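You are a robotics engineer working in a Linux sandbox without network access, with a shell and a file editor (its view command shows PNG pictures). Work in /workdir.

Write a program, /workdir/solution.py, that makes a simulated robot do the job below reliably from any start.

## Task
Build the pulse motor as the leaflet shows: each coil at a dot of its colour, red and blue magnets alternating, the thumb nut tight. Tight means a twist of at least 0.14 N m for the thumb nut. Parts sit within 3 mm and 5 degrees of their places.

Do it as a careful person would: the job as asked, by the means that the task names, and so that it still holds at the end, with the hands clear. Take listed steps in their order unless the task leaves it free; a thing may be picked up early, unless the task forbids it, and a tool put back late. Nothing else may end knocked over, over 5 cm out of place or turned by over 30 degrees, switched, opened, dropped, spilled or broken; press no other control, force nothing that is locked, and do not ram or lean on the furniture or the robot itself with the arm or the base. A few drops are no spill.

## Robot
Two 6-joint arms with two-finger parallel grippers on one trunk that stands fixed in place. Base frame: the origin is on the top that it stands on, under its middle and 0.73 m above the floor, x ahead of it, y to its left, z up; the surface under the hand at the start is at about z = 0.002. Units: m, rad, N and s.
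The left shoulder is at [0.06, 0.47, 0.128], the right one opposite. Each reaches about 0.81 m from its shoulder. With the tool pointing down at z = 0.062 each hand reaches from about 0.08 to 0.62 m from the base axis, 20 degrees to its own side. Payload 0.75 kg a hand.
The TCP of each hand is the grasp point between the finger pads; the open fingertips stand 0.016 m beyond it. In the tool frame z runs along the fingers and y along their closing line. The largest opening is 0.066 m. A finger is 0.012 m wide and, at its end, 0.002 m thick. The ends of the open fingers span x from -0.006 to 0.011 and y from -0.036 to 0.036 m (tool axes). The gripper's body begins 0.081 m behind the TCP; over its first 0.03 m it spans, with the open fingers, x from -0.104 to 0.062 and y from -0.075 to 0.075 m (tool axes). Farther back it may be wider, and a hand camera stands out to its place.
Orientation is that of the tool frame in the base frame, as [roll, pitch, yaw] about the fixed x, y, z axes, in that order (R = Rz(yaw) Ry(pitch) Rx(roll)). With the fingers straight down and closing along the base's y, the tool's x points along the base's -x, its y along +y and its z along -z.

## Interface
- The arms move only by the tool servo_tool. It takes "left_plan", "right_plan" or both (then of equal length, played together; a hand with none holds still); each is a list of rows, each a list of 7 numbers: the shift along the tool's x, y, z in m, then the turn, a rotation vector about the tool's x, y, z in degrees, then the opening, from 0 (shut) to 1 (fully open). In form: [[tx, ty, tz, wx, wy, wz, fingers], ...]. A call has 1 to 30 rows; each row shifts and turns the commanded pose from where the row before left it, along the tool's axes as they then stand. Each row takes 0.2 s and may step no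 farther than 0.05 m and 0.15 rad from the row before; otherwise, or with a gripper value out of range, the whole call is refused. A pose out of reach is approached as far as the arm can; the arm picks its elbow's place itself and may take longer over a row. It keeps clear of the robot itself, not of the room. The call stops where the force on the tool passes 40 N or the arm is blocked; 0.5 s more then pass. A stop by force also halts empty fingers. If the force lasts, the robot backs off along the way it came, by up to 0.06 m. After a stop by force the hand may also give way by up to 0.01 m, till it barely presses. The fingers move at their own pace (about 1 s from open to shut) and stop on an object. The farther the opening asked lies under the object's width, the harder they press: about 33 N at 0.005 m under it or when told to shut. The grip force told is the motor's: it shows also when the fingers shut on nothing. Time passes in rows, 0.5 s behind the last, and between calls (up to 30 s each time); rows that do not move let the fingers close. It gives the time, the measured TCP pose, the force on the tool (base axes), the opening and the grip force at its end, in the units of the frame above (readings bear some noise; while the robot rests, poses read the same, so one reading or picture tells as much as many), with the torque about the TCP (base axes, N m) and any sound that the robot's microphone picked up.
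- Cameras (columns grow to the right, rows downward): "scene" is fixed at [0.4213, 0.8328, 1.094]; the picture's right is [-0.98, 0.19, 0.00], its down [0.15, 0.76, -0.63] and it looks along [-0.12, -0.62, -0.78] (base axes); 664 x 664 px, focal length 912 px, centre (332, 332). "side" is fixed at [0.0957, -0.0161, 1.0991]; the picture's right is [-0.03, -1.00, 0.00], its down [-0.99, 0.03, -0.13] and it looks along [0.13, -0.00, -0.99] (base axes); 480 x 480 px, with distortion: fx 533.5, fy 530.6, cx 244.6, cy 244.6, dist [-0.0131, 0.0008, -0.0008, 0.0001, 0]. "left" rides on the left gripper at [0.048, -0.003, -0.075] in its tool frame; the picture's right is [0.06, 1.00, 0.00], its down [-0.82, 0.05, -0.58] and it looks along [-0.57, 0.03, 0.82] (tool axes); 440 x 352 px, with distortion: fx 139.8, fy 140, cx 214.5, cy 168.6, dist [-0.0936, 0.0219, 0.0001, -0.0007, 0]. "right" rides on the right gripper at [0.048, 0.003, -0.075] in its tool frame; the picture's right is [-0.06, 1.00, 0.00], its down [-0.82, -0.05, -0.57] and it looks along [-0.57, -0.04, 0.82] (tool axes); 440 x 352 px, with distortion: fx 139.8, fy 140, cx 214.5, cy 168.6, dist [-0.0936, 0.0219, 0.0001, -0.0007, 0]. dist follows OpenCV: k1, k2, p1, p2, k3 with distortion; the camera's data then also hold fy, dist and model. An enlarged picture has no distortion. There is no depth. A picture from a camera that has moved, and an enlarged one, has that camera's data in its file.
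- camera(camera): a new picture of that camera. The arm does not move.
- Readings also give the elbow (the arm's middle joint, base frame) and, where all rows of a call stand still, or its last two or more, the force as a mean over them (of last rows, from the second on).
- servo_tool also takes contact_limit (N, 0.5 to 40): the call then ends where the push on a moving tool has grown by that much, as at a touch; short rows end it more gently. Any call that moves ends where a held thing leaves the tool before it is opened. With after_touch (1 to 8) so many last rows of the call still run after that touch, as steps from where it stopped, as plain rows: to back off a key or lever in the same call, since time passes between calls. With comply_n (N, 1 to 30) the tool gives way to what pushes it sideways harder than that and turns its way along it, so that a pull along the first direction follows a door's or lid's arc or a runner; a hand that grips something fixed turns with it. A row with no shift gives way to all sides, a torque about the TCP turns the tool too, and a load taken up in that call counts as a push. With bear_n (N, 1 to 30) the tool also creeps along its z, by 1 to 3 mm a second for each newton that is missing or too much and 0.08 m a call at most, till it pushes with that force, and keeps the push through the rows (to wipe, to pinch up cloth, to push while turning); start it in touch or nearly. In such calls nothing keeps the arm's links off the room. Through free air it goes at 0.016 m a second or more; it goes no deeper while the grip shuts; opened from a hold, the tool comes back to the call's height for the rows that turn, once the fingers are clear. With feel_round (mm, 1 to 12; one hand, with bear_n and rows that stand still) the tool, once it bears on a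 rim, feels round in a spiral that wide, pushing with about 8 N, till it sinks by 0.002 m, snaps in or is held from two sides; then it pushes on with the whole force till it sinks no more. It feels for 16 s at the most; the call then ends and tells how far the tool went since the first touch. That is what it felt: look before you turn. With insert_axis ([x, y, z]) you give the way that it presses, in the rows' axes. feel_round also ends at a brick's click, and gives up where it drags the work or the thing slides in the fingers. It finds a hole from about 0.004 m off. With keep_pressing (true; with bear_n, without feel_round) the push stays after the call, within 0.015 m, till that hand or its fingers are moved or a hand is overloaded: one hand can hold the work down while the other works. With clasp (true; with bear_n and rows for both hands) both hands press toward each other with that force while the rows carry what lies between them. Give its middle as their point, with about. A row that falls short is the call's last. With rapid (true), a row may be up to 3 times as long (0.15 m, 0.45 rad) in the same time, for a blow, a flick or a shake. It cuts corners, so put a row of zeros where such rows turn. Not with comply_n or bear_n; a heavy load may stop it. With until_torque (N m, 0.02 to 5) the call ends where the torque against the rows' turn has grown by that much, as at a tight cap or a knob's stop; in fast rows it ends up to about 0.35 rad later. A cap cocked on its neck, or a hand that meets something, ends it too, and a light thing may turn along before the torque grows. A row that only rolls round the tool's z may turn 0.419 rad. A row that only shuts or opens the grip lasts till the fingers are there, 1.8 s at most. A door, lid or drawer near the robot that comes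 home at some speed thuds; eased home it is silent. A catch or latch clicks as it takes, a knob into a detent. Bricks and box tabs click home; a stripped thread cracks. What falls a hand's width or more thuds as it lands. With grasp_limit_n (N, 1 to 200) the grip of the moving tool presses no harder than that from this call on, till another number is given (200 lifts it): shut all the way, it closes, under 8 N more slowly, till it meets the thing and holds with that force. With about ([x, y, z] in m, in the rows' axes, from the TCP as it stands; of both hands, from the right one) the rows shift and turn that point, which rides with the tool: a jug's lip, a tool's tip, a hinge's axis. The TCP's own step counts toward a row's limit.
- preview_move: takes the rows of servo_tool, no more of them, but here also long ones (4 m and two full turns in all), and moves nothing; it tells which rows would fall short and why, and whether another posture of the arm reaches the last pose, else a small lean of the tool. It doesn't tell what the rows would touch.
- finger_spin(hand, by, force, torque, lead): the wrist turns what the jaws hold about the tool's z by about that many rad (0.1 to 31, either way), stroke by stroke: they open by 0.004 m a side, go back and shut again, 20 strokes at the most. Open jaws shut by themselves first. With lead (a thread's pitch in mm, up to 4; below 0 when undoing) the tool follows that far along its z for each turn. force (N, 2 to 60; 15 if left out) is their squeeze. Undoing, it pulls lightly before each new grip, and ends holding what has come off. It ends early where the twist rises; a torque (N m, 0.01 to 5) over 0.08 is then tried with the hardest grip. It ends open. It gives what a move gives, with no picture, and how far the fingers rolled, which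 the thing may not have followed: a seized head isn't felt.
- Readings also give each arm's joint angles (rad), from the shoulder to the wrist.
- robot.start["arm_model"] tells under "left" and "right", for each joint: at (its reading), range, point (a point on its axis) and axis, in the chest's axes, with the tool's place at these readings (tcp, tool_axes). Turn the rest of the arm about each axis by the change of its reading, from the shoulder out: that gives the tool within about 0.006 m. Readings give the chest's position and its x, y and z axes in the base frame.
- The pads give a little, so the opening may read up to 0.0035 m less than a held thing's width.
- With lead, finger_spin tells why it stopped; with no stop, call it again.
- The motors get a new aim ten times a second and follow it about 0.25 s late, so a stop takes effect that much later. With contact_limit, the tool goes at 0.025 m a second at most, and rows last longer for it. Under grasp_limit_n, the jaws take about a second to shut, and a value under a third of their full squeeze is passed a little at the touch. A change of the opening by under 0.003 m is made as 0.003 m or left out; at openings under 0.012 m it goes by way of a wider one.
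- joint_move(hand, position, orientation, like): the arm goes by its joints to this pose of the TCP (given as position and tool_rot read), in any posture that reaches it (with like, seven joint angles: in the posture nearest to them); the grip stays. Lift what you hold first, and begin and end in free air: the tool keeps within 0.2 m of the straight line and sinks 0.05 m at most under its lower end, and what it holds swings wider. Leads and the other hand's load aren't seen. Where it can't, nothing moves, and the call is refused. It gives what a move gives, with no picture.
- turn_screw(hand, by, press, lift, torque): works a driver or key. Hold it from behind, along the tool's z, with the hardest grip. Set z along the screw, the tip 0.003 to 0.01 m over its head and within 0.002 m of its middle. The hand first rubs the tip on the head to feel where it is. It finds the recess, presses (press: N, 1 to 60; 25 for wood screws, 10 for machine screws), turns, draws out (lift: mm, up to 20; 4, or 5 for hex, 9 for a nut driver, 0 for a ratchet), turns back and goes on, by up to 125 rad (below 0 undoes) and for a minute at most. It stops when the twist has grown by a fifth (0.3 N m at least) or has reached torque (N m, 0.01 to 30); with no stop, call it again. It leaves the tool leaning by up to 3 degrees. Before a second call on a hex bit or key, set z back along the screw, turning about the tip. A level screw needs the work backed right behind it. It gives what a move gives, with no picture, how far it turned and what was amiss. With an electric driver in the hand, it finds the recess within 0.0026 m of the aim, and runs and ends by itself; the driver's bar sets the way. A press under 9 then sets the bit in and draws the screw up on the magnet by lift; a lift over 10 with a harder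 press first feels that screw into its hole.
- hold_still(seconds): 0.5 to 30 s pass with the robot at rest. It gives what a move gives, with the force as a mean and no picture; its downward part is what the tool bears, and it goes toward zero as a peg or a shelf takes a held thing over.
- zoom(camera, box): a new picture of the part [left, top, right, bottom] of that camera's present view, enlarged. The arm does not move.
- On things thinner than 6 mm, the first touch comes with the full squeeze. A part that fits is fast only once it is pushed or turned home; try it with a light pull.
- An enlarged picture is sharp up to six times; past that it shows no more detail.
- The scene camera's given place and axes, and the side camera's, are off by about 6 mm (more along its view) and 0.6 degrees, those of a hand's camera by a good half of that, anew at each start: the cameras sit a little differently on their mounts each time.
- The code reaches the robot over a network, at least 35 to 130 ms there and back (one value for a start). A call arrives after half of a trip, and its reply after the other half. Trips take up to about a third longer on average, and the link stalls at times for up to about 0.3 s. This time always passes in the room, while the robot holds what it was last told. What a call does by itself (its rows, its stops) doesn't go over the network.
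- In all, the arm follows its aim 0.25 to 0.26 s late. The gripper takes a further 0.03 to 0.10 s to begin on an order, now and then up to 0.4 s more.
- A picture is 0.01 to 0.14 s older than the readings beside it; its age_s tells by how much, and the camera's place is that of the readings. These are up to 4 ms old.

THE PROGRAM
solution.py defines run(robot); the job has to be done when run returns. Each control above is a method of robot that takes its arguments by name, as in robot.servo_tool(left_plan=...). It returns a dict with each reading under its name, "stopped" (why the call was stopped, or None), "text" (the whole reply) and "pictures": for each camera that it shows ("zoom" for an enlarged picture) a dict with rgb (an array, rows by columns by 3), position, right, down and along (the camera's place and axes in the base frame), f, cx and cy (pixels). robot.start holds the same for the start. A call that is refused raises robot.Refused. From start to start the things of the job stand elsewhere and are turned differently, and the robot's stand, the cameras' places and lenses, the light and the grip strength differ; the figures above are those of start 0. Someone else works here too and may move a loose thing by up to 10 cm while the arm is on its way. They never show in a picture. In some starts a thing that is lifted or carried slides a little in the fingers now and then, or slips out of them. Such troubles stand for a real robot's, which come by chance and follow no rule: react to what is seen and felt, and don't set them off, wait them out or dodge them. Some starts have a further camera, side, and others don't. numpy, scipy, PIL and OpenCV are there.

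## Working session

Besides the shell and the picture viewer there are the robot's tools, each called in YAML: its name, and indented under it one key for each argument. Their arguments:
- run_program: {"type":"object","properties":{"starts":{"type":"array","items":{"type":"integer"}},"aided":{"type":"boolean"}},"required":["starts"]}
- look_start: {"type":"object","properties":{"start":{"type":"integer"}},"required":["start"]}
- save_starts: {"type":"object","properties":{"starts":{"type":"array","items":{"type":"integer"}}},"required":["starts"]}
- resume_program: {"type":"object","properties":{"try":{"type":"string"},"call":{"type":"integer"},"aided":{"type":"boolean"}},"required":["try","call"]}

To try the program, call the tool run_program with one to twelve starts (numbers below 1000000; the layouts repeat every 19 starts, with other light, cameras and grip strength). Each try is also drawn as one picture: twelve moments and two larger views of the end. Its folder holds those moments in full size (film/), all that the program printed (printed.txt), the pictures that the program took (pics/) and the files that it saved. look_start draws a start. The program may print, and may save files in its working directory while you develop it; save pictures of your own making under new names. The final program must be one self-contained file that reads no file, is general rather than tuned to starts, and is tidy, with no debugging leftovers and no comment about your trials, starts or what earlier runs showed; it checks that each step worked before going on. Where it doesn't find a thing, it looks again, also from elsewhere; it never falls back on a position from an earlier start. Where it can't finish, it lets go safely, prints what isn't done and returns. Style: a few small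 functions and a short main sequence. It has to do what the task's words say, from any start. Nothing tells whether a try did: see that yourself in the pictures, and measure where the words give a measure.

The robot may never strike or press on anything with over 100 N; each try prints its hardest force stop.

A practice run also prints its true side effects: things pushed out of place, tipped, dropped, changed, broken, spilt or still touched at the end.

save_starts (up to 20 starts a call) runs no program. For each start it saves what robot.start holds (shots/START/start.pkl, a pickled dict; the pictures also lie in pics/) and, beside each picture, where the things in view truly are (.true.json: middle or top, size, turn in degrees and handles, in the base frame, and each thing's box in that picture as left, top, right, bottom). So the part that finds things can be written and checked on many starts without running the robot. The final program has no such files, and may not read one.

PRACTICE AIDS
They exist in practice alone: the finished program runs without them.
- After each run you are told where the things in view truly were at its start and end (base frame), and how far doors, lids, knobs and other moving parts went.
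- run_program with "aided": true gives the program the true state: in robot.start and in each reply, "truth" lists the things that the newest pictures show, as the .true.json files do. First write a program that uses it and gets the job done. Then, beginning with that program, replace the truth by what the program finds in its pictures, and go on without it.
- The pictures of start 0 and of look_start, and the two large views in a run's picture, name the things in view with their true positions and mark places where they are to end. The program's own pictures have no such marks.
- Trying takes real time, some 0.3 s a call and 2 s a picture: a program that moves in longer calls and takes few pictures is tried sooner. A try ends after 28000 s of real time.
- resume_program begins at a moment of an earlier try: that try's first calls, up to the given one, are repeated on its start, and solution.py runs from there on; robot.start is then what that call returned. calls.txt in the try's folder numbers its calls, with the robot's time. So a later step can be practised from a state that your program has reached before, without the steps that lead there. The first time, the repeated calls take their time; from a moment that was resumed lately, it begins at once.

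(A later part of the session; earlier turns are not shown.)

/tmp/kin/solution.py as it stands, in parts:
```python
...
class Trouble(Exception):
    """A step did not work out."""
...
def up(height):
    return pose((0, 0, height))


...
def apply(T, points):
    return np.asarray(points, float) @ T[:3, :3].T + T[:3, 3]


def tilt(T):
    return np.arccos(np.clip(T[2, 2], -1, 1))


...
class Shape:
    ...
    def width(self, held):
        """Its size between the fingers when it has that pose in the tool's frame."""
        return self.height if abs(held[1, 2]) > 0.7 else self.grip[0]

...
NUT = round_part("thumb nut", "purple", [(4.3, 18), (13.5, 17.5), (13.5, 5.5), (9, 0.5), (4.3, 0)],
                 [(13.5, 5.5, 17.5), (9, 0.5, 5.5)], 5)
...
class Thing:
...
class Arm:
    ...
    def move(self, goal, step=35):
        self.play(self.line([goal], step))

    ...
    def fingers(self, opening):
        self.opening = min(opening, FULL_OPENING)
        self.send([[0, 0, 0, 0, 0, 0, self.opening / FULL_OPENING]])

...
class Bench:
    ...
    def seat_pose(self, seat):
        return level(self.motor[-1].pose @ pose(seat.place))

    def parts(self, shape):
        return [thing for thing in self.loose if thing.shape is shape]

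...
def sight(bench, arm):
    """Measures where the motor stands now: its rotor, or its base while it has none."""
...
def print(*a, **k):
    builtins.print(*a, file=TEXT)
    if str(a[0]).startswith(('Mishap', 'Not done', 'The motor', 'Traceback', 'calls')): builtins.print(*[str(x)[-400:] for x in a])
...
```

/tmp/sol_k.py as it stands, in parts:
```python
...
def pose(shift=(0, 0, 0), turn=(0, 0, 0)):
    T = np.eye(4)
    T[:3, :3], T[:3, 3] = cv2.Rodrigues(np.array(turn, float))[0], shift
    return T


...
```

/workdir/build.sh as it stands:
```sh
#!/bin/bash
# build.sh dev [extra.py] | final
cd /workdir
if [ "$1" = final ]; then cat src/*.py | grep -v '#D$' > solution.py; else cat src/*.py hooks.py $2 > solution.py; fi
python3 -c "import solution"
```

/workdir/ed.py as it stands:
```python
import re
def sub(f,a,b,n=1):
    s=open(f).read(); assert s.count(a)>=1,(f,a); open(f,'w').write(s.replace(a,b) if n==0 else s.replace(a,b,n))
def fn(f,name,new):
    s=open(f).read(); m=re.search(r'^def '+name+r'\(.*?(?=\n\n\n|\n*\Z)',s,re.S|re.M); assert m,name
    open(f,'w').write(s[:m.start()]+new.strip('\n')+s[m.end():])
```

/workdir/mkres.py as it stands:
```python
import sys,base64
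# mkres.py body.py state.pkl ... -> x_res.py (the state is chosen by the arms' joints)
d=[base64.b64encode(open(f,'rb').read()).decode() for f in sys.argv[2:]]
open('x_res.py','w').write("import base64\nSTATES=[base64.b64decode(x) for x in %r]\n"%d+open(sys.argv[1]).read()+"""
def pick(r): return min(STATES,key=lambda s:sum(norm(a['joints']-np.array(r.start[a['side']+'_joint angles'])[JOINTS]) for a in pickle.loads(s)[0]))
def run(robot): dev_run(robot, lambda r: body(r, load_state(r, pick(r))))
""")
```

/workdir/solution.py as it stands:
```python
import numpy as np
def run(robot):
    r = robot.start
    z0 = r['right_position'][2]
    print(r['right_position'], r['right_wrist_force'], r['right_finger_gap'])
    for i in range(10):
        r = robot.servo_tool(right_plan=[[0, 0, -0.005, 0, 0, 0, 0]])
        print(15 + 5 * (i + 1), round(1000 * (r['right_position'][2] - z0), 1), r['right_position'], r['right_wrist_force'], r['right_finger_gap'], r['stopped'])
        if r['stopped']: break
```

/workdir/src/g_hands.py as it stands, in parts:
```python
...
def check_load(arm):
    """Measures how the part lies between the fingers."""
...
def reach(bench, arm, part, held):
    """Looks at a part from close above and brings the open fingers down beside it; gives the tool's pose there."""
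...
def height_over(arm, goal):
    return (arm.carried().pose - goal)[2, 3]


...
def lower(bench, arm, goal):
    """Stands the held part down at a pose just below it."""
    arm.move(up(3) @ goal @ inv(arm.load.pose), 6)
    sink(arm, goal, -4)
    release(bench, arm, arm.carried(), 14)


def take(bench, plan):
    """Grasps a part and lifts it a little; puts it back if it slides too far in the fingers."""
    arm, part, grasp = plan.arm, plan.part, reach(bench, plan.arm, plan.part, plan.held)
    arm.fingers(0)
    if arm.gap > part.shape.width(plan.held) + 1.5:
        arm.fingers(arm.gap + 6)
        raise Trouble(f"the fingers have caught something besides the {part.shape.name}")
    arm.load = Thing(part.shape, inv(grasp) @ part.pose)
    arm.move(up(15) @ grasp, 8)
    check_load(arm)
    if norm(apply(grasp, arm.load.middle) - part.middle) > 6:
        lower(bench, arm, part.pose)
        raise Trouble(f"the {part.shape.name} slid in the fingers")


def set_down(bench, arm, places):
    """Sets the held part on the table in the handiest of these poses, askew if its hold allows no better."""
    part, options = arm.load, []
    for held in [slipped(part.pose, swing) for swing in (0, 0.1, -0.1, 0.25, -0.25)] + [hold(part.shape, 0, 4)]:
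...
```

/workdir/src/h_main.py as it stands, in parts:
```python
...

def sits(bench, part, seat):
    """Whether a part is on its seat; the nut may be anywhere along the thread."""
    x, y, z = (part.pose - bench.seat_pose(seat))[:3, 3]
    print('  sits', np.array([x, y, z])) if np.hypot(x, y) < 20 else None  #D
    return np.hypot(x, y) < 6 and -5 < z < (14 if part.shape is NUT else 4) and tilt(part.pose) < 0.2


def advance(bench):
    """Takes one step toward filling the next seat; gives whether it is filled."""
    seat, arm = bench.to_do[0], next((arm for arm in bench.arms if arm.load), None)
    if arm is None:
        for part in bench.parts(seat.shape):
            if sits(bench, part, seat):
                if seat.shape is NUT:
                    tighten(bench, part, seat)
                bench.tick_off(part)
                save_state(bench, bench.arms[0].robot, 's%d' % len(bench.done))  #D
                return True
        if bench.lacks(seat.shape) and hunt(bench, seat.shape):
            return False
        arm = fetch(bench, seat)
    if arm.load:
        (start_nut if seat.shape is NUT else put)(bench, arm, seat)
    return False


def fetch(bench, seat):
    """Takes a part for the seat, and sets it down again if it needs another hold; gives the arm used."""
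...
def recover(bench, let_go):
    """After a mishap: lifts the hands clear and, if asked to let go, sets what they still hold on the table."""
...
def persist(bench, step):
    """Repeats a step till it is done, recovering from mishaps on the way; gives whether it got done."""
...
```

```bash
cd /workdir && python3 - <<'EOF'
from ed import *
fn('src/h_main.py','sits','''
def sits(bench, part, seat):
    """Whether a part is on its seat; the nut may be anywhere along the thread."""
    x, y, z = (part.pose - bench.seat_pose(seat))[:3, 3]
    print('  sits', np.array([x, y, z])) if np.hypot(x, y) < 20 else None  #D
    home = tilt(part.pose) < 0.5 if part.shape is NUT else tilt(part.pose) < 0.2 and z < 4
    return home and z > -8 and np.hypot(x, y) < 0.4 * part.shape.grip[0]
''')
sub('src/h_main.py','''        for part in bench.parts(seat.shape):
            if sits(bench, part, seat):
''','''        for part in bench.parts(seat.shape):
            if part.on_motor and not sits(bench, part, seat):
                sight(bench, bench.out[0])  # the motor may have shifted along with the part
            if sits(bench, part, seat):
''')
fn('src/g_hands.py','take','''
def take(bench, plan):
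    """Grasps a part and lifts it a little; puts it back if it sticks to the motor or slides far in the fingers."""
    arm, part, grasp = plan.arm, plan.part, reach(bench, plan.arm, plan.part, plan.held)
    arm.fingers(0)
    if arm.gap > part.shape.width(plan.held) + 1.5:
        arm.fingers(arm.gap + 6)
        raise Trouble(f"the fingers have caught something besides the {part.shape.name}")
    arm.load = Thing(part.shape, inv(grasp) @ part.pose)
    arm.move(up(35 if part.on_motor else 15) @ grasp, 8)
    if part.on_motor and height_over(arm, part.pose) < 26 and arm.push < -8:
        lower(bench, arm, part.pose)
        raise Trouble(f"the {part.shape.name} sticks to the motor")
    check_load(arm)
    if norm(apply(grasp, arm.load.middle) - part.middle) > 6:
        lower(bench, arm, part.pose)
        raise Trouble(f"the {part.shape.name} slid in the fingers")
''')
EOF
./build.sh final; awk 'length>120' solution.py; ls runs | grep -E '^(039|033)'; ls runs/039_start*/ | head -40; grep -h "STATE s13" runs/039_start*/log.txt runs/033_start*/log.txt
```

```text
033_start86
033_start87
033_start88
033_start89
033_start90
033_start91
033_start92
033_start93
033_start94
033_start95
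033_start96
033_start97
039_start3001
039_start3027
039_start3039
039_start3050
039_start3061
039_start3082
039_start3084
039_start3087
039_start3096
039_start90
runs/039_start3001/:
calls.txt
film
film.png
log.pkl
log.txt
pics
printed.txt
s0.pkl
s1.pkl
s10.pkl
s11.pkl
s12.pkl
s13.pkl
s14.pkl
s2.pkl
s3.pkl
s4.pkl
s5.pkl
s6.pkl
s7.pkl
s8.pkl
s9.pkl
solution.py
t360.pkl

runs/039_start3027/:
calls.txt
film
film.png
log.pkl
log.txt
pics
printed.txt
s0.pkl
s1.pkl
s10.pkl
s11.pkl
s12.pkl
s13.pkl
STATE s13 396 637.7
STATE s13 379 587.8
STATE s13 381 594.0
STATE s13 390 663.2
STATE s13 396 619.6
STATE s13 413 670.0
STATE s13 398 620.9
STATE s13 399 665.7
STATE s13 388 594.1
STATE s13 436 717.9
STATE s13 398 665.2
STATE s13 433 687.9
STATE s13 401 652.4
STATE s13 421 684.0
STATE s13 1132 2146.1
STATE s13 408 630.4
STATE s13 469 791.8
STATE s13 399 655.7
STATE s13 403 635.0
STATE s13 410 670.6
STATE s13 386 626.4
STATE s13 390 633.0
```

```bash
cd /workdir && cat > x_body.py <<'EOF'
def body(robot, bench):
    builtins.print('first', advance(bench))
    try:
        fetch(bench, bench.to_do[0])
        builtins.print('NOT DETECTED')
    except Trouble as t:
        builtins.print('trouble', t)
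        recover(bench, False)
    for thing in bench.motor: thing.pose = pose((12, 10, 0)) @ thing.pose
    builtins.print('done', persist(bench, advance))
    persist(bench, withdraw)
EOF
python3 mkres.py x_body.py runs/039_start3001/s13.pkl && ./build.sh dev x_res.py
```

```text
(no output)
```

resume_program:
  try: "039_start3001"
  call: 396

```text
start 3001: the program ran to its end; ended at 918 s after 160 calls; force stops 0; side effects: none; picture: runs/046_start3001/film.png
truly, at the start (base frame, m): stator base middle [0.344, 0.004, 0.047], turned 178.0 degrees; yellow stator coil middle [0.131, 0.107, 0.011], turned -88.0 degrees; green stator coil middle [0.24, 0.18, 0.013], turned -139.0 degrees; white stator coil middle [0.396, 0.144, 0.013], turned 9.0 degrees; yellow stator coil middle [0.361, 0.225, 0.013], turned -68.0 degrees; green stator coil middle [0.097, 0.19, 0.011], turned -3.0 degrees; white stator coil middle [0.304, 0.157, 0.013], turned -112.0 degrees; brass spacer middle [0.174, 0.053, 0.013], turned -5.0 degrees; magnet rotor middle [0.3, -0.216, 0.016], turned -62.0 degrees; red magnet plug middle [0.218, 0.072, 0.014], turned 30.0 degrees; blue magnet plug middle [0.312, -0.337, 0.014], turned 35.0 degrees; red magnet plug middle [0.185, -0.183, 0.012], turned 15.0 degrees; blue magnet plug middle [0.199, -0.045, 0.013], turned 33.0 degrees; thrust collar middle [0.477, -0.05, 0.007], turned -111.0 degrees; thumb nut middle [0.466, 0.184, 0.011], turned -56.0 degrees; leaflet middle [0.615, 0.004, 0.133], turned -89.0 degrees
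truly, at the end (base frame, m): stator base middle [0.341, 0.008, 0.047], turned 173.0 degrees; yellow stator coil middle [0.292, 0.007, 0.029], turned -125.0 degrees; green stator coil middle [0.369, 0.039, 0.029], turned -86.0 degrees; white stator coil middle [0.358, -0.043, 0.029], turned -141.0 degrees; yellow stator coil middle [0.387, -0.005, 0.029], turned -26.0 degrees; green stator coil middle [0.311, -0.037, 0.029], turned 71.0 degrees; white stator coil middle [0.321, 0.044, 0.029], turned 101.0 degrees; brass spacer middle [0.34, 0.001, 0.031], turned 7.0 degrees; magnet rotor middle [0.34, 0.001, 0.058], turned -135.0 degrees; red magnet plug middle [0.374, -0.032, 0.059], turned 12.0 degrees; blue magnet plug middle [0.306, -0.033, 0.059], turned -30.0 degrees; red magnet plug middle [0.306, 0.035, 0.059], turned 13.0 degrees; blue magnet plug middle [0.374, 0.035, 0.059], turned 136.0 degrees; thrust collar middle [0.34, 0.001, 0.077], turned 159.0 degrees; thumb nut middle [0.34, 0.0, 0.091], turned -174.0 degrees; bleed resistor middle [0.363, 0.448, 0.013], turned -95.0 degrees
first False
trouble the thumb nut sticks to the motor
done True
calls 160 pics 20 sim t 918.1 real 583 in calls 567
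```

```bash
cd /workdir; ./build.sh final; cp solution.py keep/final_d.py; grep -v sink runs/046_start3001/log.txt | cut -c1-220
```

```text
thumb nut cost 1.2 left lean 0 None call 0
   [pic 0 thumb nut q 0.89 c 1.00]
  seen [-0.32 -0.2  -0.96  0.63 -0.09 -0.01] [462.7  185.57   1.64]
  at [-0.1  -0.63  0.51]
   [pic 1 thumb nut q 0.92 c 1.00]
  load [-0.3  -0.05  0.11 -0.03  0.36 -0.  ] 26.0
   [pic 2 rotor q 0.87 c 0.94]
  host [ 0.7   0.08  0.78  0.1  -0.18 -0.01] [339.45  -1.59  43.01]
   [pic 3 rotor q 0.87 c 0.94]
  again [-0.19  0.07  0.64  0.03  0.07 -0.01] [-0.09  0.13  0.64]
   [pic 4 thumb nut q 0.84 c 1.00]
  load [-0.07 -0.01  0.21  0.2  -0.11  0.01] 26.0
   [pic 5 thumb nut q 0.88 c 1.00]
  placed [ 0.34  0.65  0.14  0.11 -0.21 -0.01] tilt 0.6
thumb nut cost 1.5 right lean 0 None call 28
   [pic 6 thumb nut q 0.87 c 1.00]
  seen [ 0.87 -0.53  0.4  -0.24  0.34  0.02] [339.18  -2.38  89.26]
  at [-0.03  0.03  0.11]
   [pic 7 thumb nut q 0.87 c 1.00]
  placed [ 2.45  0.4  -0.41 -0.87  1.04  0.02] tilt 0.3
  sits [-14.07 -11.77   7.95]
   [pic 8 rotor q 0.41 c 0.50]
   [pic 9 rotor q 0.80 c 0.81]
  host [ -4.22 -17.08   0.83  -0.46   0.3   -1.69] [337.39  -2.17  43.81]
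   [pic 10 rotor q 0.76 c 0.63]
  host [-0.17 -0.23 -0.59 -0.25 -0.27 -0.02] [337.11  -2.24  43.22]
  sits [-0.05 -1.47  7.73]
   [pic 11 thumb nut q 0.83 c 1.00]
  seen [-0.48 -1.21  0.07 -0.27 -0.32 -0.04] [336.4   -2.49  89.02]
  at [ 0.61 -0.35 -0.82]
   [pic 12 thumb nut q 0.93 c 1.00]
  grip off [0.62 0.23 0.97] []
  nut [0.55 0.09 7.18] tilt 0.4 friction 0.06 gap 26.1 32.9 in tool [-0.46 -0.24 22.28] call 75
   [pic 13 thumb nut q 0.87 c 1.00]
  grip off [-0.39  0.55  0.64] []
  nut [-0.57  0.51  6.4 ] tilt 0.5 friction 0.05 gap 25.9 33.8 in tool [-0.41 -0.12 19.83] call 90
   [pic 14 thumb nut q 0.88 c 1.00]
  grip off [-0.79 -0.55 -0.11] []
  nut [-1.43  0.61  4.32] tilt 0.2 friction 0.08 gap 25.6 33.2 in tool [-0.11 -0.31 19.91] call 108
   [pic 15 thumb nut q 0.89 c 1.00]
  grip off [-0.16  0.26  1.11] []
  nut [-1.85  0.91  3.7 ] tilt 0.5 friction 0.08 gap 25.9 33.2 in tool [-1.29 -0.36 21.89] call 120
   [pic 16 thumb nut q 0.91 c 1.00]
  grip off [ 0.66  0.15 -0.19] []
  nut [-1.38  1.54  2.67] tilt 0.3 friction 0.03 gap 26.0 33.7 in tool [ 0.63  0.13 21.94] call 129
   [pic 17 thumb nut q 0.92 c 1.00]
  grip off [-0.23  0.39  0.29] []
  nut [-1.31  1.09  1.24] tilt 0.5 friction 0.04 gap 25.7 32.8 in tool [-2.51  0.03 23.95] call 139
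   <141 servo_tool stopped in row 8 (right hand): the torque grew by the amount asked; the commanded pose is now the measured one>
   [pic 18 thumb nut q 0.88 c 1.00]
  grip off [-0.19 -0.09 -0.64] []
  nut [-3.28  1.92  0.26] tilt 0.3 friction 0.02 gap 24.4 33.3 in tool [-2.26  0.6  10.4 ] call 150
  twist [0.25 0.23] gap 24.4
The thumb nut has taken a twist of 0.24 N m.
   [pic 19 thumb nut q 0.91 c 1.00]
  placed [-0.66 -0.77  0.48 -0.1   0.63 -0.  ] tilt 0.7
STATE s14 155 903.9
calls 160 pics 20 sim t 918.1 real 583 in calls 567
```

run_program:
  starts: [110,111,112,113,114,115,116,117,118,119,120,121]

```text
start 110: the program ran to its end; ended at 808 s after 521 calls; force stops 0; side effects: none; picture: runs/047_start110/film.png
truly, at the start (base frame, m): stator base middle [0.288, 0.004, 0.047], turned -87.0 degrees; yellow stator coil middle [0.112, 0.064, 0.011], turned -78.0 degrees; green stator coil middle [0.351, 0.169, 0.013], turned -19.0 degrees; white stator coil middle [0.421, -0.004, 0.013], turned -43.0 degrees; yellow stator coil middle [0.424, 0.112, 0.013], turned -88.0 degrees; green stator coil middle [0.27, 0.203, 0.013], turned -162.0 degrees; white stator coil middle [0.253, 0.142, 0.013], turned 157.0 degrees; brass spacer middle [0.139, -0.108, 0.013], turned -41.0 degrees; magnet rotor middle [0.314, -0.244, 0.016], turned 0.0 degrees; red magnet plug middle [0.206, -0.335, 0.014], turned -59.0 degrees; blue magnet plug middle [0.23, -0.123, 0.014], turned 25.0 degrees; red magnet plug middle [0.099, -0.248, 0.012], turned 55.0 degrees; blue magnet plug middle [0.32, -0.376, 0.014], turned -104.0 degrees; thrust collar middle [0.336, 0.234, 0.007], turned 98.0 degrees; thumb nut middle [0.362, 0.29, 0.011],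 turned 11.0 degrees; leaflet middle [0.575, -0.023, 0.133], turned -89.0 degrees
truly, at the end (base frame, m): stator base middle [0.288, 0.004, 0.047], turned -88.0 degrees; yellow stator coil middle [0.298, -0.044, 0.029], turned -35.0 degrees; green stator coil middle [0.338, -0.019, 0.029], turned 13.0 degrees; white stator coil middle [0.255, -0.022, 0.029], turned -1.0 degrees; yellow stator coil middle [0.294, 0.051, 0.029], turned 134.0 degrees; green stator coil middle [0.253, 0.026, 0.029], turned -131.0 degrees; white stator coil middle [0.337, 0.029, 0.029], turned -171.0 degrees; brass spacer middle [0.296, 0.004, 0.031], turned -109.0 degrees; magnet rotor middle [0.296, 0.004, 0.058], turned -29.0 degrees; red magnet plug middle [0.254, 0.028, 0.059], turned 43.0 degrees; blue magnet plug middle [0.319, 0.045, 0.059], turned 25.0 degrees; red magnet plug middle [0.338, -0.02, 0.059], turned 36.0 degrees; blue magnet plug middle [0.272, -0.038, 0.059], turned -44.0 degrees; thrust collar middle [0.296, 0.004, 0.077], turned 128.0 degrees; thumb nut middle [0.296, 0.004, 0.091], turned 79.0 degrees; fuse cartridge middle [0.37, 0.448, 0.018], turned -90.0 degrees
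The thumb nut has taken a twist of 0.29 N m.
The motor is built.

start 111: the program ran to its end; ended at 926 s after 550 calls; force stops 0; side effects: none; picture: runs/047_start111/film.png
truly, at the start (base frame, m): stator base middle [0.369, -0.024, 0.047], turned -93.0 degrees; yellow stator coil middle [0.232, 0.134, 0.013], turned -4.0 degrees; green stator coil middle [0.271, 0.229, 0.013], turned 156.0 degrees; white stator coil middle [0.465, 0.138, 0.013], turned -76.0 degrees; yellow stator coil middle [0.364, 0.281, 0.013], turned -141.0 degrees; green stator coil middle [0.156, 0.163, 0.011], turned 158.0 degrees; white stator coil middle [0.334, 0.182, 0.013], turned 154.0 degrees; brass spacer middle [0.141, 0.04, 0.013], turned -169.0 degrees; magnet rotor middle [0.406, -0.242, 0.016], turned -2.0 degrees; red magnet plug middle [0.246, -0.073, 0.014], turned 66.0 degrees; blue magnet plug middle [0.177, -0.037, 0.012], turned 133.0 degrees; red magnet plug middle [0.303, -0.163, 0.014], turned 179.0 degrees; blue magnet plug middle [0.255, -0.196, 0.014], turned 54.0 degrees; thrust collar middle [0.577, 0.251, 0.005], turned 152.0 degrees; thumb nut middle [0.455, 0.201, 0.011], turned 151.0 degrees; leaflet middle [0.629, -0.002, 0.133], turned -92.0 degrees
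truly, at the end (base frame, m): stator base middle [0.37, -0.024, 0.047], turned -93.0 degrees; yellow stator coil middle [0.374, -0.072, 0.029], turned -50.0 degrees; green stator coil middle [0.418, -0.05, 0.029], turned -46.0 degrees; white stator coil middle [0.42, -0.002, 0.029], turned -170.0 degrees; yellow stator coil middle [0.379, 0.024, 0.029], turned 67.0 degrees; green stator coil middle [0.337, 0.001, 0.029], turned -159.0 degrees; white stator coil middle [0.335, -0.046, 0.029], turned 120.0 degrees; brass spacer middle [0.377, -0.024, 0.031], turned 98.0 degrees; magnet rotor middle [0.377, -0.024, 0.058], turned -65.0 degrees; red magnet plug middle [0.356, 0.019, 0.059], turned 29.0 degrees; blue magnet plug middle [0.333, -0.045, 0.059], turned 108.0 degrees; red magnet plug middle [0.397, -0.067, 0.059], turned 172.0 degrees; blue magnet plug middle [0.42, -0.003, 0.059], turned 50.0 degrees; thrust collar middle [0.377, -0.024, 0.077], turned -174.0 degrees; thumb nut middle [0.377, -0.024, 0.091], turned -91.0 degrees; bleed resistor middle [0.363, 0.448, 0.013], turned -95.0 degrees
Mishap: the green coil is not in the hand.
The thumb nut has taken a twist of 0.35 N m.
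The motor is built.

start 112: the program ran to its end; ended at 845 s after 525 calls; force stops 0; side effects: none; picture: runs/047_start112/film.png
truly, at the start (base frame, m): stator base middle [0.34, -0.056, 0.047], turned 0.0 degrees; yellow stator coil middle [0.174, 0.058, 0.011], turned -140.0 degrees; green stator coil middle [0.319, 0.216, 0.013], turned 147.0 degrees; white stator coil middle [0.298, 0.078, 0.013], turned 47.0 degrees; yellow stator coil middle [0.37, 0.124, 0.013], turned 40.0 degrees; green stator coil middle [0.3, 0.149, 0.013], turned 176.0 degrees; white stator coil middle [0.205, 0.174, 0.013], turned 166.0 degrees; brass spacer middle [0.418, 0.067, 0.015], turned -72.0 degrees; magnet rotor middle [0.359, -0.245, 0.016], turned 152.0 degrees; red magnet plug middle [0.123, -0.034, 0.012], turned 146.0 degrees; blue magnet plug middle [0.23, -0.076, 0.014], turned -34.0 degrees; red magnet plug middle [0.174, -0.052, 0.012], turned -87.0 degrees; blue magnet plug middle [0.153, -0.229, 0.012], turned 132.0 degrees; thrust collar middle [0.373, 0.19, 0.007], turned 134.0 degrees; thumb nut middle [0.346, 0.329, 0.01], turned 80.0 degrees; leaflet middle [0.625, -0.031, 0.133], turned -90.0 degrees
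truly, at the end (base frame, m): stator base middle [0.339, -0.055, 0.047], turned -1.0 degrees; yellow stator coil middle [0.387, -0.048, 0.029], turned 179.0 degrees; green stator coil middle [0.314, -0.089, 0.029], turned 136.0 degrees; white stator coil middle [0.316, -0.006, 0.029], turned -83.0 degrees; yellow stator coil middle [0.29, -0.046, 0.029], turned 98.0 degrees; green stator coil middle [0.363, -0.007, 0.029], turned -55.0 degrees; white stator coil middle [0.362, -0.089, 0.029], turned -144.0 degrees; brass spacer middle [0.339, -0.048, 0.031], turned -63.0 degrees; magnet rotor middle [0.338, -0.048, 0.058], turned 177.0 degrees; red magnet plug middle [0.335, -0.095, 0.059], turned -137.0 degrees; blue magnet plug middle [0.291, -0.045, 0.059], turned -27.0 degrees; red magnet plug middle [0.341, 0.0, 0.059], turned -110.0 degrees; blue magnet plug middle [0.386, -0.051, 0.059], turned 137.0 degrees; thrust collar middle [0.338, -0.048, 0.077], turned 103.0 degrees; thumb nut middle [0.339, -0.047, 0.091], turned -120.0 degrees; voltmeter middle [0.303, 0.448, 0.014], turned -86.0 degrees
The thumb nut has taken a twist of 0.23 N m.
The motor is built.

start 113: the program ran to its end; ended at 979 s after 611 calls; force stops 0; side effects: none; picture: runs/047_start113/film.png
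truly, at the start (base frame, m): stator base middle [0.344, 0.004, 0.047], turned 178.0 degrees; yellow stator coil middle [0.131, 0.107, 0.011], turned -88.0 degrees; green stator coil middle [0.24, 0.18, 0.013], turned -139.0 degrees; white stator coil middle [0.396, 0.143, 0.013], turned 9.0 degrees; yellow stator coil middle [0.361, 0.224, 0.013], turned -68.0 degrees; green stator coil middle [0.097, 0.19, 0.011], turned -3.0 degrees; white stator coil middle [0.305, 0.157, 0.013], turned -112.0 degrees; brass spacer middle [0.174, 0.053, 0.013], turned -5.0 degrees; magnet rotor middle [0.3, -0.216, 0.016], turned -62.0 degrees; red magnet plug middle [0.218, 0.072, 0.014], turned 30.0 degrees; blue magnet plug middle [0.311, -0.337, 0.014], turned 35.0 degrees; red magnet plug middle [0.185, -0.183, 0.012], turned 15.0 degrees; blue magnet plug middle [0.199, -0.045, 0.013], turned 33.0 degrees; thrust collar middle [0.477, -0.05, 0.007], turned -111.0 degrees; thumb nut middle [0.466, 0.183, 0.011], turned -56.0 degrees; leaflet middle [0.615, 0.004, 0.133], turned -89.0 degrees
truly, at the end (base frame, m): stator base middle [0.327, -0.051, 0.047], turned 174.0 degrees; yellow stator coil middle [0.278, -0.054, 0.029], turned 175.0 degrees; green stator coil middle [0.355, -0.02, 0.029], turned -38.0 degrees; white stator coil middle [0.346, -0.103, 0.029], turned -6.0 degrees; yellow stator coil middle [0.375, -0.063, 0.029], turned -102.0 degrees; green stator coil middle [0.299, -0.098, 0.029], turned -29.0 degrees; white stator coil middle [0.307, -0.015, 0.029], turned -38.0 degrees; brass spacer middle [0.327, -0.059, 0.031], turned -31.0 degrees; magnet rotor middle [0.327, -0.059, 0.058], turned -53.0 degrees; red magnet plug middle [0.365, -0.03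, 0.059], turned 19.0 degrees; blue magnet plug middle [0.298, -0.021, 0.059], turned 72.0 degrees; red magnet plug middle [0.289, -0.088, 0.059], turned 13.0 degrees; blue magnet plug middle [0.356, -0.097, 0.059], turned 10.0 degrees; thrust collar middle [0.327, -0.059, 0.077], turned -93.0 degrees; thumb nut middle [0.327, -0.059, 0.091], turned 57.0 degrees; bleed resistor middle [0.363, 0.448, 0.013], turned -95.0 degrees
Mishap: the views of the base do not agree.
Mishap: the white coil does not slide on.
Mishap: the left arm stopped: stopped in row 5 (left hand): the held thing left the tool; the commanded pose is now the measured one.
The thumb nut has taken a twist of 0.23 N m.
The motor is built.

start 114: the program ran to its end; ended at 894 s after 553 calls; force stops 0; side effects: none; picture: runs/047_start114/film.png
truly, at the start (base frame, m): stator base middle [0.347, -0.007, 0.047], turned -91.0 degrees; yellow stator coil middle [0.215, 0.14, 0.013], turned -104.0 degrees; green stator coil middle [0.42, 0.232, 0.013], turned -43.0 degrees; white stator coil middle [0.411, 0.169, 0.013], turned 103.0 degrees; yellow stator coil middle [0.482, 0.143, 0.013], turned -179.0 degrees; green stator coil middle [0.149, 0.142, 0.011], turned 130.0 degrees; white stator coil middle [0.299, 0.173, 0.013], turned 121.0 degrees; brass spacer middle [0.19, 0.086, 0.013], turned -140.0 degrees; magnet rotor middle [0.392, -0.325, 0.016], turned -177.0 degrees; red magnet plug middle [0.163, -0.167, 0.012], turned -126.0 degrees; blue magnet plug middle [0.437, -0.118, 0.014], turned -173.0 degrees; red magnet plug middle [0.224, -0.082, 0.014], turned -14.0 degrees; blue magnet plug middle [0.165, -0.306, 0.012], turned -143.0 degrees; thrust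 collar middle [0.194, 0.322, 0.005], turned 96.0 degrees; thumb nut middle [0.386, 0.296, 0.011], turned -42.0 degrees; leaflet middle [0.62, 0.007, 0.133], turned -90.0 degrees
truly, at the end (base frame, m): stator base middle [0.343, 0.0, 0.047], turned -98.0 degrees; yellow stator coil middle [0.343, -0.048, 0.029], turned 40.0 degrees; green stator coil middle [0.312, 0.028, 0.029], turned 177.0 degrees; white stator coil middle [0.394, 0.017, 0.029], turned -175.0 degrees; yellow stator coil middle [0.357, 0.046, 0.029], turned -108.0 degrees; green stator coil middle [0.388, -0.03, 0.029], turned -148.0 degrees; white stator coil middle [0.306, -0.019, 0.029], turned 150.0 degrees; brass spacer middle [0.35, -0.001, 0.031], turned 116.0 degrees; magnet rotor middle [0.35, -0.001, 0.058], turned 121.0 degrees; red magnet plug middle [0.325, 0.041, 0.059], turned -177.0 degrees; blue magnet plug middle [0.391, 0.024, 0.059], turned -171.0 degrees; red magnet plug middle [0.374, -0.042, 0.059], turned -37.0 degrees; blue magnet plug middle [0.308, -0.025, 0.059], turned 117.0 degrees; thrust collar middle [0.35, -0.001, 0.077], turned -145.0 degrees; thumb nut middle [0.35, -0.001, 0.091], turned 83.0 degrees; bleed resistor middle [0.363, 0.448, 0.013], turned -95.0 degrees
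Mishap: the spacer is not where it was.
The thumb nut has taken a twist of 0.25 N m.
The motor is built.

start 115: the program ran to its end; ended at 859 s after 531 calls; force stops 0; side effects: none; picture: runs/047_start115/film.png
truly, at the start (base frame, m): stator base middle [0.372, -0.061, 0.047], turned 178.0 degrees; yellow stator coil middle [0.214, 0.046, 0.013], turned 81.0 degrees; green stator coil middle [0.309, 0.25, 0.013], turned -124.0 degrees; white stator coil middle [0.411, 0.099, 0.013], turned -142.0 degrees; yellow stator coil middle [0.386, 0.224, 0.013], turned 117.0 degrees; green stator coil middle [0.245, 0.206, 0.013], turned 95.0 degrees; white stator coil middle [0.293, 0.114, 0.013], turned -103.0 degrees; brass spacer middle [0.132, 0.222, 0.013], turned -69.0 degrees; magnet rotor middle [0.251, -0.296, 0.016], turned 22.0 degrees; red magnet plug middle [0.116, -0.007, 0.012], turned 79.0 degrees; blue magnet plug middle [0.029, -0.141, 0.012], turned -56.0 degrees; red magnet plug middle [0.242, -0.126, 0.014], turned -134.0 degrees; blue magnet plug middle [0.152, -0.088, 0.013], turned 26.0 degrees; thrust collar middle [0.17, 0.292, 0.007], turned 74.0 degrees; thumb nut middle [0.408, 0.316, 0.011], turned 148.0 degrees; leaflet middle [0.569, 0.01, 0.133], turned -90.0 degrees
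truly, at the end (base frame, m): stator base middle [0.372, -0.06, 0.047], turned 176.0 degrees; yellow stator coil middle [0.323, -0.064, 0.029], turned 46.0 degrees; green stator coil middle [0.344, -0.107, 0.029], turned 64.0 degrees; white stator coil middle [0.35, -0.025, 0.029], turned -136.0 degrees; yellow stator coil middle [0.419, -0.071, 0.029], turned 24.0 degrees; green stator coil middle [0.398, -0.028, 0.029], turned 102.0 degrees; white stator coil middle [0.392, -0.11, 0.029], turned -36.0 degrees; brass spacer middle [0.371, -0.068, 0.031], turned -12.0 degrees; magnet rotor middle [0.371, -0.067, 0.058], turned 24.0 degrees; red magnet plug middle [0.328, -0.087, 0.059], turned 54.0 degrees; blue magnet plug middle [0.391, -0.111, 0.059], turned -102.0 degrees; red magnet plug middle [0.415, -0.048, 0.059], turned -148.0 degrees; blue magnet plug middle [0.351, -0.024, 0.059], turned -11.0 degrees; thrust collar middle [0.371, -0.067, 0.077], turned -23.0 degrees; thumb nut middle [0.371, -0.067, 0.091], turned -104.0 degrees; fuse cartridge middle [0.37, 0.448, 0.018], turned -90.0 degrees
The thumb nut has taken a twist of 0.26 N m.
The motor is built.

start 116: the program ran to its end; ended at 902 s after 552 calls; force stops 0; side effects: none; picture: runs/047_start116/film.png
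truly, at the start (base frame, m): stator base middle [0.336, -0.076, 0.047], turned -84.0 degrees; yellow stator coil middle [0.137, -0.038, 0.011], turned -48.0 degrees; green stator coil middle [0.35, 0.162, 0.013], turned -172.0 degrees; white stator coil middle [0.476, 0.093, 0.013], turned -53.0 degrees; yellow stator coil middle [0.489, 0.173, 0.013], turned -180.0 degrees; green stator coil middle [0.205, 0.127, 0.013], turned -24.0 degrees; white stator coil middle [0.361, 0.082, 0.013], turned -50.0 degrees; brass spacer middle [0.27, 0.07, 0.015], turned 75.0 degrees; magnet rotor middle [0.342, -0.287, 0.016], turned -79.0 degrees; red magnet plug middle [0.465, -0.048, 0.014], turned -165.0 degrees; blue magnet plug middle [0.15, -0.282, 0.012], turned 170.0 degrees; red magnet plug middle [0.187, 0.025, 0.012], turned -135.0 degrees; blue magnet plug middle [0.157, -0.106, 0.012], turned 90.0 degrees; thrust collar middle [0.226, 0.195, 0.007], turned -61.0 degrees; thumb nut middle [0.383, 0.221, 0.011], turned 33.0 degrees; terminal nut middle [0.335, 0.33, 0.011], turned -90.0 degrees
truly, at the end (base frame, m): stator base middle [0.337, -0.076, 0.047], turned -84.0 degrees; yellow stator coil middle [0.35, -0.122, 0.029], turned -52.0 degrees; green stator coil middle [0.3, -0.055, 0.029], turned -126.0 degrees; white stator coil middle [0.306, -0.103, 0.029], turned -87.0 degrees; yellow stator coil middle [0.338, -0.027, 0.029], turned 167.0 degrees; green stator coil middle [0.388, -0.094, 0.029], turned 124.0 degrees; white stator coil middle [0.382, -0.046, 0.029], turned -74.0 degrees; brass spacer middle [0.344, -0.075, 0.031], turned 72.0 degrees; magnet rotor middle [0.344, -0.074, 0.058], turned -65.0 degrees; red magnet plug middle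 [0.3, -0.095, 0.059], turned -167.0 degrees; blue magnet plug middle [0.364, -0.118, 0.059], turned 155.0 degrees; red magnet plug middle [0.387, -0.053, 0.059], turned -160.0 degrees; blue magnet plug middle [0.323, -0.031, 0.059], turned 77.0 degrees; thrust collar middle [0.344, -0.075, 0.077], turned -77.0 degrees; thumb nut middle [0.344, -0.075, 0.091], turned 150.0 degrees; voltmeter middle [0.303, 0.398, 0.014], turned -86.0 degrees
Mishap: the spacer is not where it was.
The thumb nut has taken a twist of 0.24 N m.
The motor is built.

start 117: the program ran to its end; ended at 913 s after 551 calls; force stops 0; side effects: none; picture: runs/047_start117/film.png
truly, at the start (base frame, m): stator base middle [0.326, 0.006, 0.047], turned -90.0 degrees; yellow stator coil middle [0.116, 0.044, 0.011], turned 58.0 degrees; green stator coil middle [0.255, 0.217, 0.013], turned -24.0 degrees; white stator coil middle [0.438, 0.154, 0.013], turned -6.0 degrees; yellow stator coil middle [0.387, 0.235, 0.013], turned -11.0 degrees; green stator coil middle [0.083, 0.234, 0.011], turned 102.0 degrees; white stator coil middle [0.195, 0.11, 0.012], turned 125.0 degrees; brass spacer middle [0.53, 0.275, 0.013], turned 167.0 degrees; magnet rotor middle [0.415, -0.234, 0.016], turned 24.0 degrees; red magnet plug middle [0.186, -0.256, 0.012], turned 20.0 degrees; blue magnet plug middle [0.29, -0.232, 0.014], turned 34.0 degrees; red magnet plug middle [0.473, -0.056, 0.014], turned 3.0 degrees; blue magnet plug middle [0.285, -0.102, 0.014], turned 25.0 degrees; thrust collar middle [0.349, 0.15, 0.007], turned -135.0 degrees; thumb nut middle [0.432, 0.308, 0.011], turned 172.0 degrees; leaflet middle [0.624, -0.06, 0.133], turned -92.0 degrees
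truly, at the end (base frame, m): stator base middle [0.373, -0.014, 0.047], turned -93.0 degrees; yellow stator coil middle [0.378, -0.062, 0.029], turned -57.0 degrees; green stator coil middle [0.421, -0.04, 0.029], turned -177.0 degrees; white stator coil middle [0.338, -0.036, 0.029], turned 20.0 degrees; yellow stator coil middle [0.384, 0.033, 0.029], turned 15.0 degrees; green stator coil middle [0.341, 0.012, 0.029], turned 179.0 degrees; white stator coil middle [0.424, 0.007, 0.029], turned -149.0 degrees; brass spacer middle [0.381, -0.014, 0.031], turned 134.0 degrees; magnet rotor middle [0.381, -0.014, 0.058], turned -97.0 degrees; red magnet plug middle [0.375, -0.061, 0.059], turned 22.0 degrees; blue magnet plug middle [0.334, -0.007, 0.059], turned 56.0 degrees; red magnet plug middle [0.387, 0.034, 0.059], turned 66.0 degrees; blue magnet plug middle [0.429, -0.02, 0.059], turned 7.0 degrees; thrust collar middle [0.381, -0.014, 0.077], turned -145.0 degrees; thumb nut middle [0.381, -0.014, 0.091], turned -103.0 degrees; bleed resistor middle [0.363, 0.448, 0.013], turned -95.0 degrees
Mishap: the views of the base do not agree.
The thumb nut has taken a twist of 0.24 N m.
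The motor is built.

start 118: the program ran to its end; ended at 931 s after 561 calls; force stops 0; side effects: none; picture: runs/047_start118/film.png
truly, at the start (base frame, m): stator base middle [0.341, -0.055, 0.047], turned -99.0 degrees; yellow stator coil middle [0.148, 0.088, 0.012], turned -73.0 degrees; green stator coil middle [0.275, 0.212, 0.013], turned -48.0 degrees; white stator coil middle [0.43, 0.095, 0.013], turned 1.0 degrees; yellow stator coil middle [0.417, 0.18, 0.013], turned 33.0 degrees; green stator coil middle [0.137, 0.163, 0.011], turned -90.0 degrees; white stator coil middle [0.374, 0.108, 0.013], turned 159.0 degrees; brass spacer middle [0.252, 0.282, 0.014], turned 70.0 degrees; magnet rotor middle [0.307, -0.279, 0.016], turned -111.0 degrees; red magnet plug middle [0.063, -0.139, 0.012], turned -11.0 degrees; blue magnet plug middle [0.423, -0.247, 0.014], turned -160.0 degrees; red magnet plug middle [0.163, 0.017, 0.014], turned -110.0 degrees; blue magnet plug middle [0.175, -0.153, 0.014], turned 161.0 degrees; thrust collar middle [0.085, 0.265, 0.005], turned -154.0 degrees; thumb nut middle [0.419, 0.264, 0.011], turned 91.0 degrees; terminal nut middle [0.35, 0.33, 0.011], turned -90.0 degrees
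truly, at the end (base frame, m): stator base middle [0.341, -0.055, 0.047], turned -99.0 degrees; yellow stator coil middle [0.356, -0.009, 0.029], turned -143.0 degrees; green stator coil middle [0.311, -0.026, 0.029], turned 112.0 degrees; white stator coil middle [0.304, -0.073, 0.029], turned -28.0 degrees; yellow stator coil middle [0.341, -0.103, 0.029], turned 64.0 degrees; green stator coil middle [0.385, -0.087, 0.029], turned -20.0 degrees; white stator coil middle [0.393, -0.039, 0.029], turned 99.0 degrees; brass spacer middle [0.348, -0.056, 0.031], turned 117.0 degrees; magnet rotor middle [0.348, -0.056, 0.058], turned -84.0 degrees; red magnet plug middle [0.353, -0.104, 0.059], turned -126.0 degrees; blue magnet plug middle [0.3, -0.062, 0.059], turned -123.0 degrees; red magnet plug middle [0.342, -0.009, 0.059], turned -117.0 degrees; blue magnet plug middle [0.395, -0.051, 0.059], turned 137.0 degrees; thrust collar middle [0.348, -0.056, 0.077], turned 63.0 degrees; thumb nut middle [0.348, -0.056, 0.091], turned -153.0 degrees; fuse cartridge middle [0.37, 0.398, 0.018], turned -90.0 degrees
Mishap: the yellow coil is not in the hand.
The thumb nut has taken a twist of 0.24 N m.
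The motor is built.

start 119: the program ran to its end; ended at 863 s after 518 calls; force stops 0; side effects: none; picture: runs/047_start119/film.png
truly, at the start (base frame, m): stator base middle [0.347, 0.01, 0.047], turned -90.0 degrees; yellow stator coil middle [0.201, 0.196, 0.013], turned 76.0 degrees; green stator coil middle [0.339, 0.198, 0.013], turned -44.0 degrees; white stator coil middle [0.415, 0.148, 0.013], turned 8.0 degrees; yellow stator coil middle [0.401, 0.26, 0.013], turned 84.0 degrees; green stator coil middle [0.189, 0.122, 0.011], turned -98.0 degrees; white stator coil middle [0.276, 0.141, 0.013], turned -123.0 degrees; brass spacer middle [0.12, 0.264, 0.013], turned 154.0 degrees; magnet rotor middle [0.365, -0.237, 0.016], turned -78.0 degrees; red magnet plug middle [0.217, 0.027, 0.014], turned -101.0 degrees; blue magnet plug middle [0.223, -0.069, 0.014], turned 18.0 degrees; red magnet plug middle [0.253, -0.248, 0.014], turned -159.0 degrees; blue magnet plug middle [0.328, -0.371, 0.014], turned 133.0 degrees; thrust collar middle [0.359, 0.138, 0.007], turned -120.0 degrees; thumb nut middle [0.465, 0.259, 0.011], turned 61.0 degrees; leaflet middle [0.616, 0.01, 0.133], turned -90.0 degrees
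truly, at the end (base frame, m): stator base middle [0.348, 0.009, 0.047], turned -90.0 degrees; yellow stator coil middle [0.355, -0.039, 0.029], turned 74.0 degrees; green stator coil middle [0.314, 0.033, 0.029], turned -176.0 degrees; white stator coil middle [0.314, -0.015, 0.029], turned 26.0 degrees; yellow stator coil middle [0.355, 0.057, 0.029], turned -48.0 degrees; green stator coil middle [0.397, -0.015, 0.029], turned 180.0 degrees; white stator coil middle [0.397, 0.033, 0.029], turned -64.0 degrees; brass spacer middle [0.355, 0.009, 0.031], turned 171.0 degrees; magnet rotor middle [0.355, 0.009, 0.058], turned -111.0 degrees; red magnet plug middle [0.399, -0.008, 0.059], turned 139.0 degrees; blue magnet plug middle [0.372, 0.054, 0.059], turned 129.0 degrees; red magnet plug middle [0.31, 0.026, 0.059], turned -70.0 degrees; blue magnet plug middle [0.337, -0.036, 0.059], turned 64.0 degrees; thrust collar middle [0.355, 0.009, 0.077], turned -41.0 degrees; thumb nut middle [0.355, 0.009, 0.091], turned 96.0 degrees; bleed resistor middle [0.363, 0.448, 0.013], turned -95.0 degrees
The thumb nut has taken a twist of 0.24 N m.
The motor is built.

start 120: the program ran to its end; ended at 857 s after 529 calls; force stops 0; side effects: none; picture: runs/047_start120/film.png
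truly, at the start (base frame, m): stator base middle [0.281, -0.053, 0.047], turned -92.0 degrees; yellow stator coil middle [0.11, -0.032, 0.011], turned 53.0 degrees; green stator coil middle [0.223, 0.097, 0.013], turned -5.0 degrees; white stator coil middle [0.41, 0.073, 0.013], turned -10.0 degrees; yellow stator coil middle [0.435, 0.157, 0.013], turned -85.0 degrees; green stator coil middle [0.299, 0.192, 0.013], turned -117.0 degrees; white stator coil middle [0.296, 0.102, 0.013], turned -146.0 degrees; brass spacer middle [0.503, 0.296, 0.013], turned -130.0 degrees; magnet rotor middle [0.094, -0.167, 0.015], turned -92.0 degrees; red magnet plug middle [0.436, 0.005, 0.014], turned 67.0 degrees; blue magnet plug middle [0.252, -0.298, 0.014], turned 132.0 degrees; red magnet plug middle [0.142, 0.088, 0.012], turned 126.0 degrees; blue magnet plug middle [0.429, -0.1, 0.014], turned -96.0 degrees; thrust collar middle [0.4, 0.219, 0.007], turned -150.0 degrees; thumb nut middle [0.453, 0.283, 0.011], turned -10.0 degrees; leaflet middle [0.582, -0.027, 0.133], turned -89.0 degrees
truly, at the end (base frame, m): stator base middle [0.276, -0.044, 0.047], turned -99.0 degrees; yellow stator coil middle [0.275, -0.092, 0.029], turned -36.0 degrees; green stator coil middle [0.32, -0.075, 0.029], turned 15.0 degrees; white stator coil middle [0.329, -0.028, 0.029], turned 81.0 degrees; yellow stator coil middle [0.292, 0.002, 0.029], turned 115.0 degrees; green stator coil middle [0.246, -0.015, 0.029], turned -86.0 degrees; white stator coil middle [0.238, -0.062, 0.029], turned 173.0 degrees; brass spacer middle [0.284, -0.046, 0.031], turned -143.0 degrees; magnet rotor middle [0.284, -0.045, 0.058], turned -127.0 degrees; red magnet plug middle [0.246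, -0.015, 0.059], turned -161.0 degrees; blue magnet plug middle [0.255, -0.083, 0.059], turned 144.0 degrees; red magnet plug middle [0.322, -0.074, 0.059], turned 99.0 degrees; blue magnet plug middle [0.313, -0.006, 0.059], turned -81.0 degrees; thrust collar middle [0.283, -0.045, 0.077], turned -148.0 degrees; thumb nut middle [0.283, -0.045, 0.091], turned 86.0 degrees; fuse cartridge middle [0.37, 0.398, 0.018], turned -90.0 degrees
Mishap: the spacer is not where it was.
The thumb nut has taken a twist of 0.34 N m.
The motor is built.

start 121: the program ran to its end; ended at 800 s after 495 calls; force stops 0; side effects: none; picture: runs/047_start121/film.png
truly, at the start (base frame, m): stator base middle [0.316, -0.018, 0.047], turned -100.0 degrees; yellow stator coil middle [0.197, 0.114, 0.012], turned -107.0 degrees; green stator coil middle [0.34, 0.256, 0.013], turned -73.0 degrees; white stator coil middle [0.398, 0.184, 0.013], turned -73.0 degrees; yellow stator coil middle [0.474, 0.196, 0.013], turned 98.0 degrees; green stator coil middle [0.199, 0.192, 0.012], turned -122.0 degrees; white stator coil middle [0.275, 0.139, 0.013], turned -128.0 degrees; brass spacer middle [0.259, 0.287, 0.015], turned -80.0 degrees; magnet rotor middle [0.348, -0.309, 0.016], turned 102.0 degrees; red magnet plug middle [0.465, 0.0, 0.014], turned 172.0 degrees; blue magnet plug middle [0.284, -0.146, 0.014], turned 88.0 degrees; red magnet plug middle [0.131, -0.331, 0.012], turned 43.0 degrees; blue magnet plug middle [0.481, -0.189, 0.014], turned -82.0 degrees; thrust collar middle [0.452, 0.053, 0.007], turned -114.0 degrees; thumb nut middle [0.397, 0.253, 0.011], turned 96.0 degrees; terminal nut middle [0.335, 0.38, 0.011], turned -90.0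 degrees
truly, at the end (base frame, m): stator base middle [0.316, -0.017, 0.047], turned -100.0 degrees; yellow stator coil middle [0.314, -0.066, 0.029], turned -107.0 degrees; green stator coil middle [0.359, -0.05, 0.029], turned -34.0 degrees; white stator coil middle [0.278, -0.035, 0.029], turned -54.0 degrees; yellow stator coil middle [0.331, 0.029, 0.029], turned 170.0 degrees; green stator coil middle [0.286, 0.012, 0.029], turned 118.0 degrees; white stator coil middle [0.368, -0.003, 0.029], turned -77.0 degrees; brass spacer middle [0.323, -0.019, 0.031], turned -80.0 degrees; magnet rotor middle [0.323, -0.019, 0.058], turned 85.0 degrees; red magnet plug middle [0.371, -0.023, 0.059], turned 176.0 degrees; blue magnet plug middle [0.327, 0.029, 0.059], turned 83.0 degrees; red magnet plug middle [0.275, -0.015, 0.059], turned -1.0 degrees; blue magnet plug middle [0.319, -0.067, 0.059], turned -56.0 degrees; thrust collar middle [0.323, -0.019, 0.077], turned -123.0 degrees; thumb nut middle [0.323, -0.019, 0.091], turned 76.0 degrees; bleed resistor middle [0.363, 0.448, 0.013], turned -95.0 degrees
The thumb nut has taken a twist of 0.23 N m.
The motor is built.
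```

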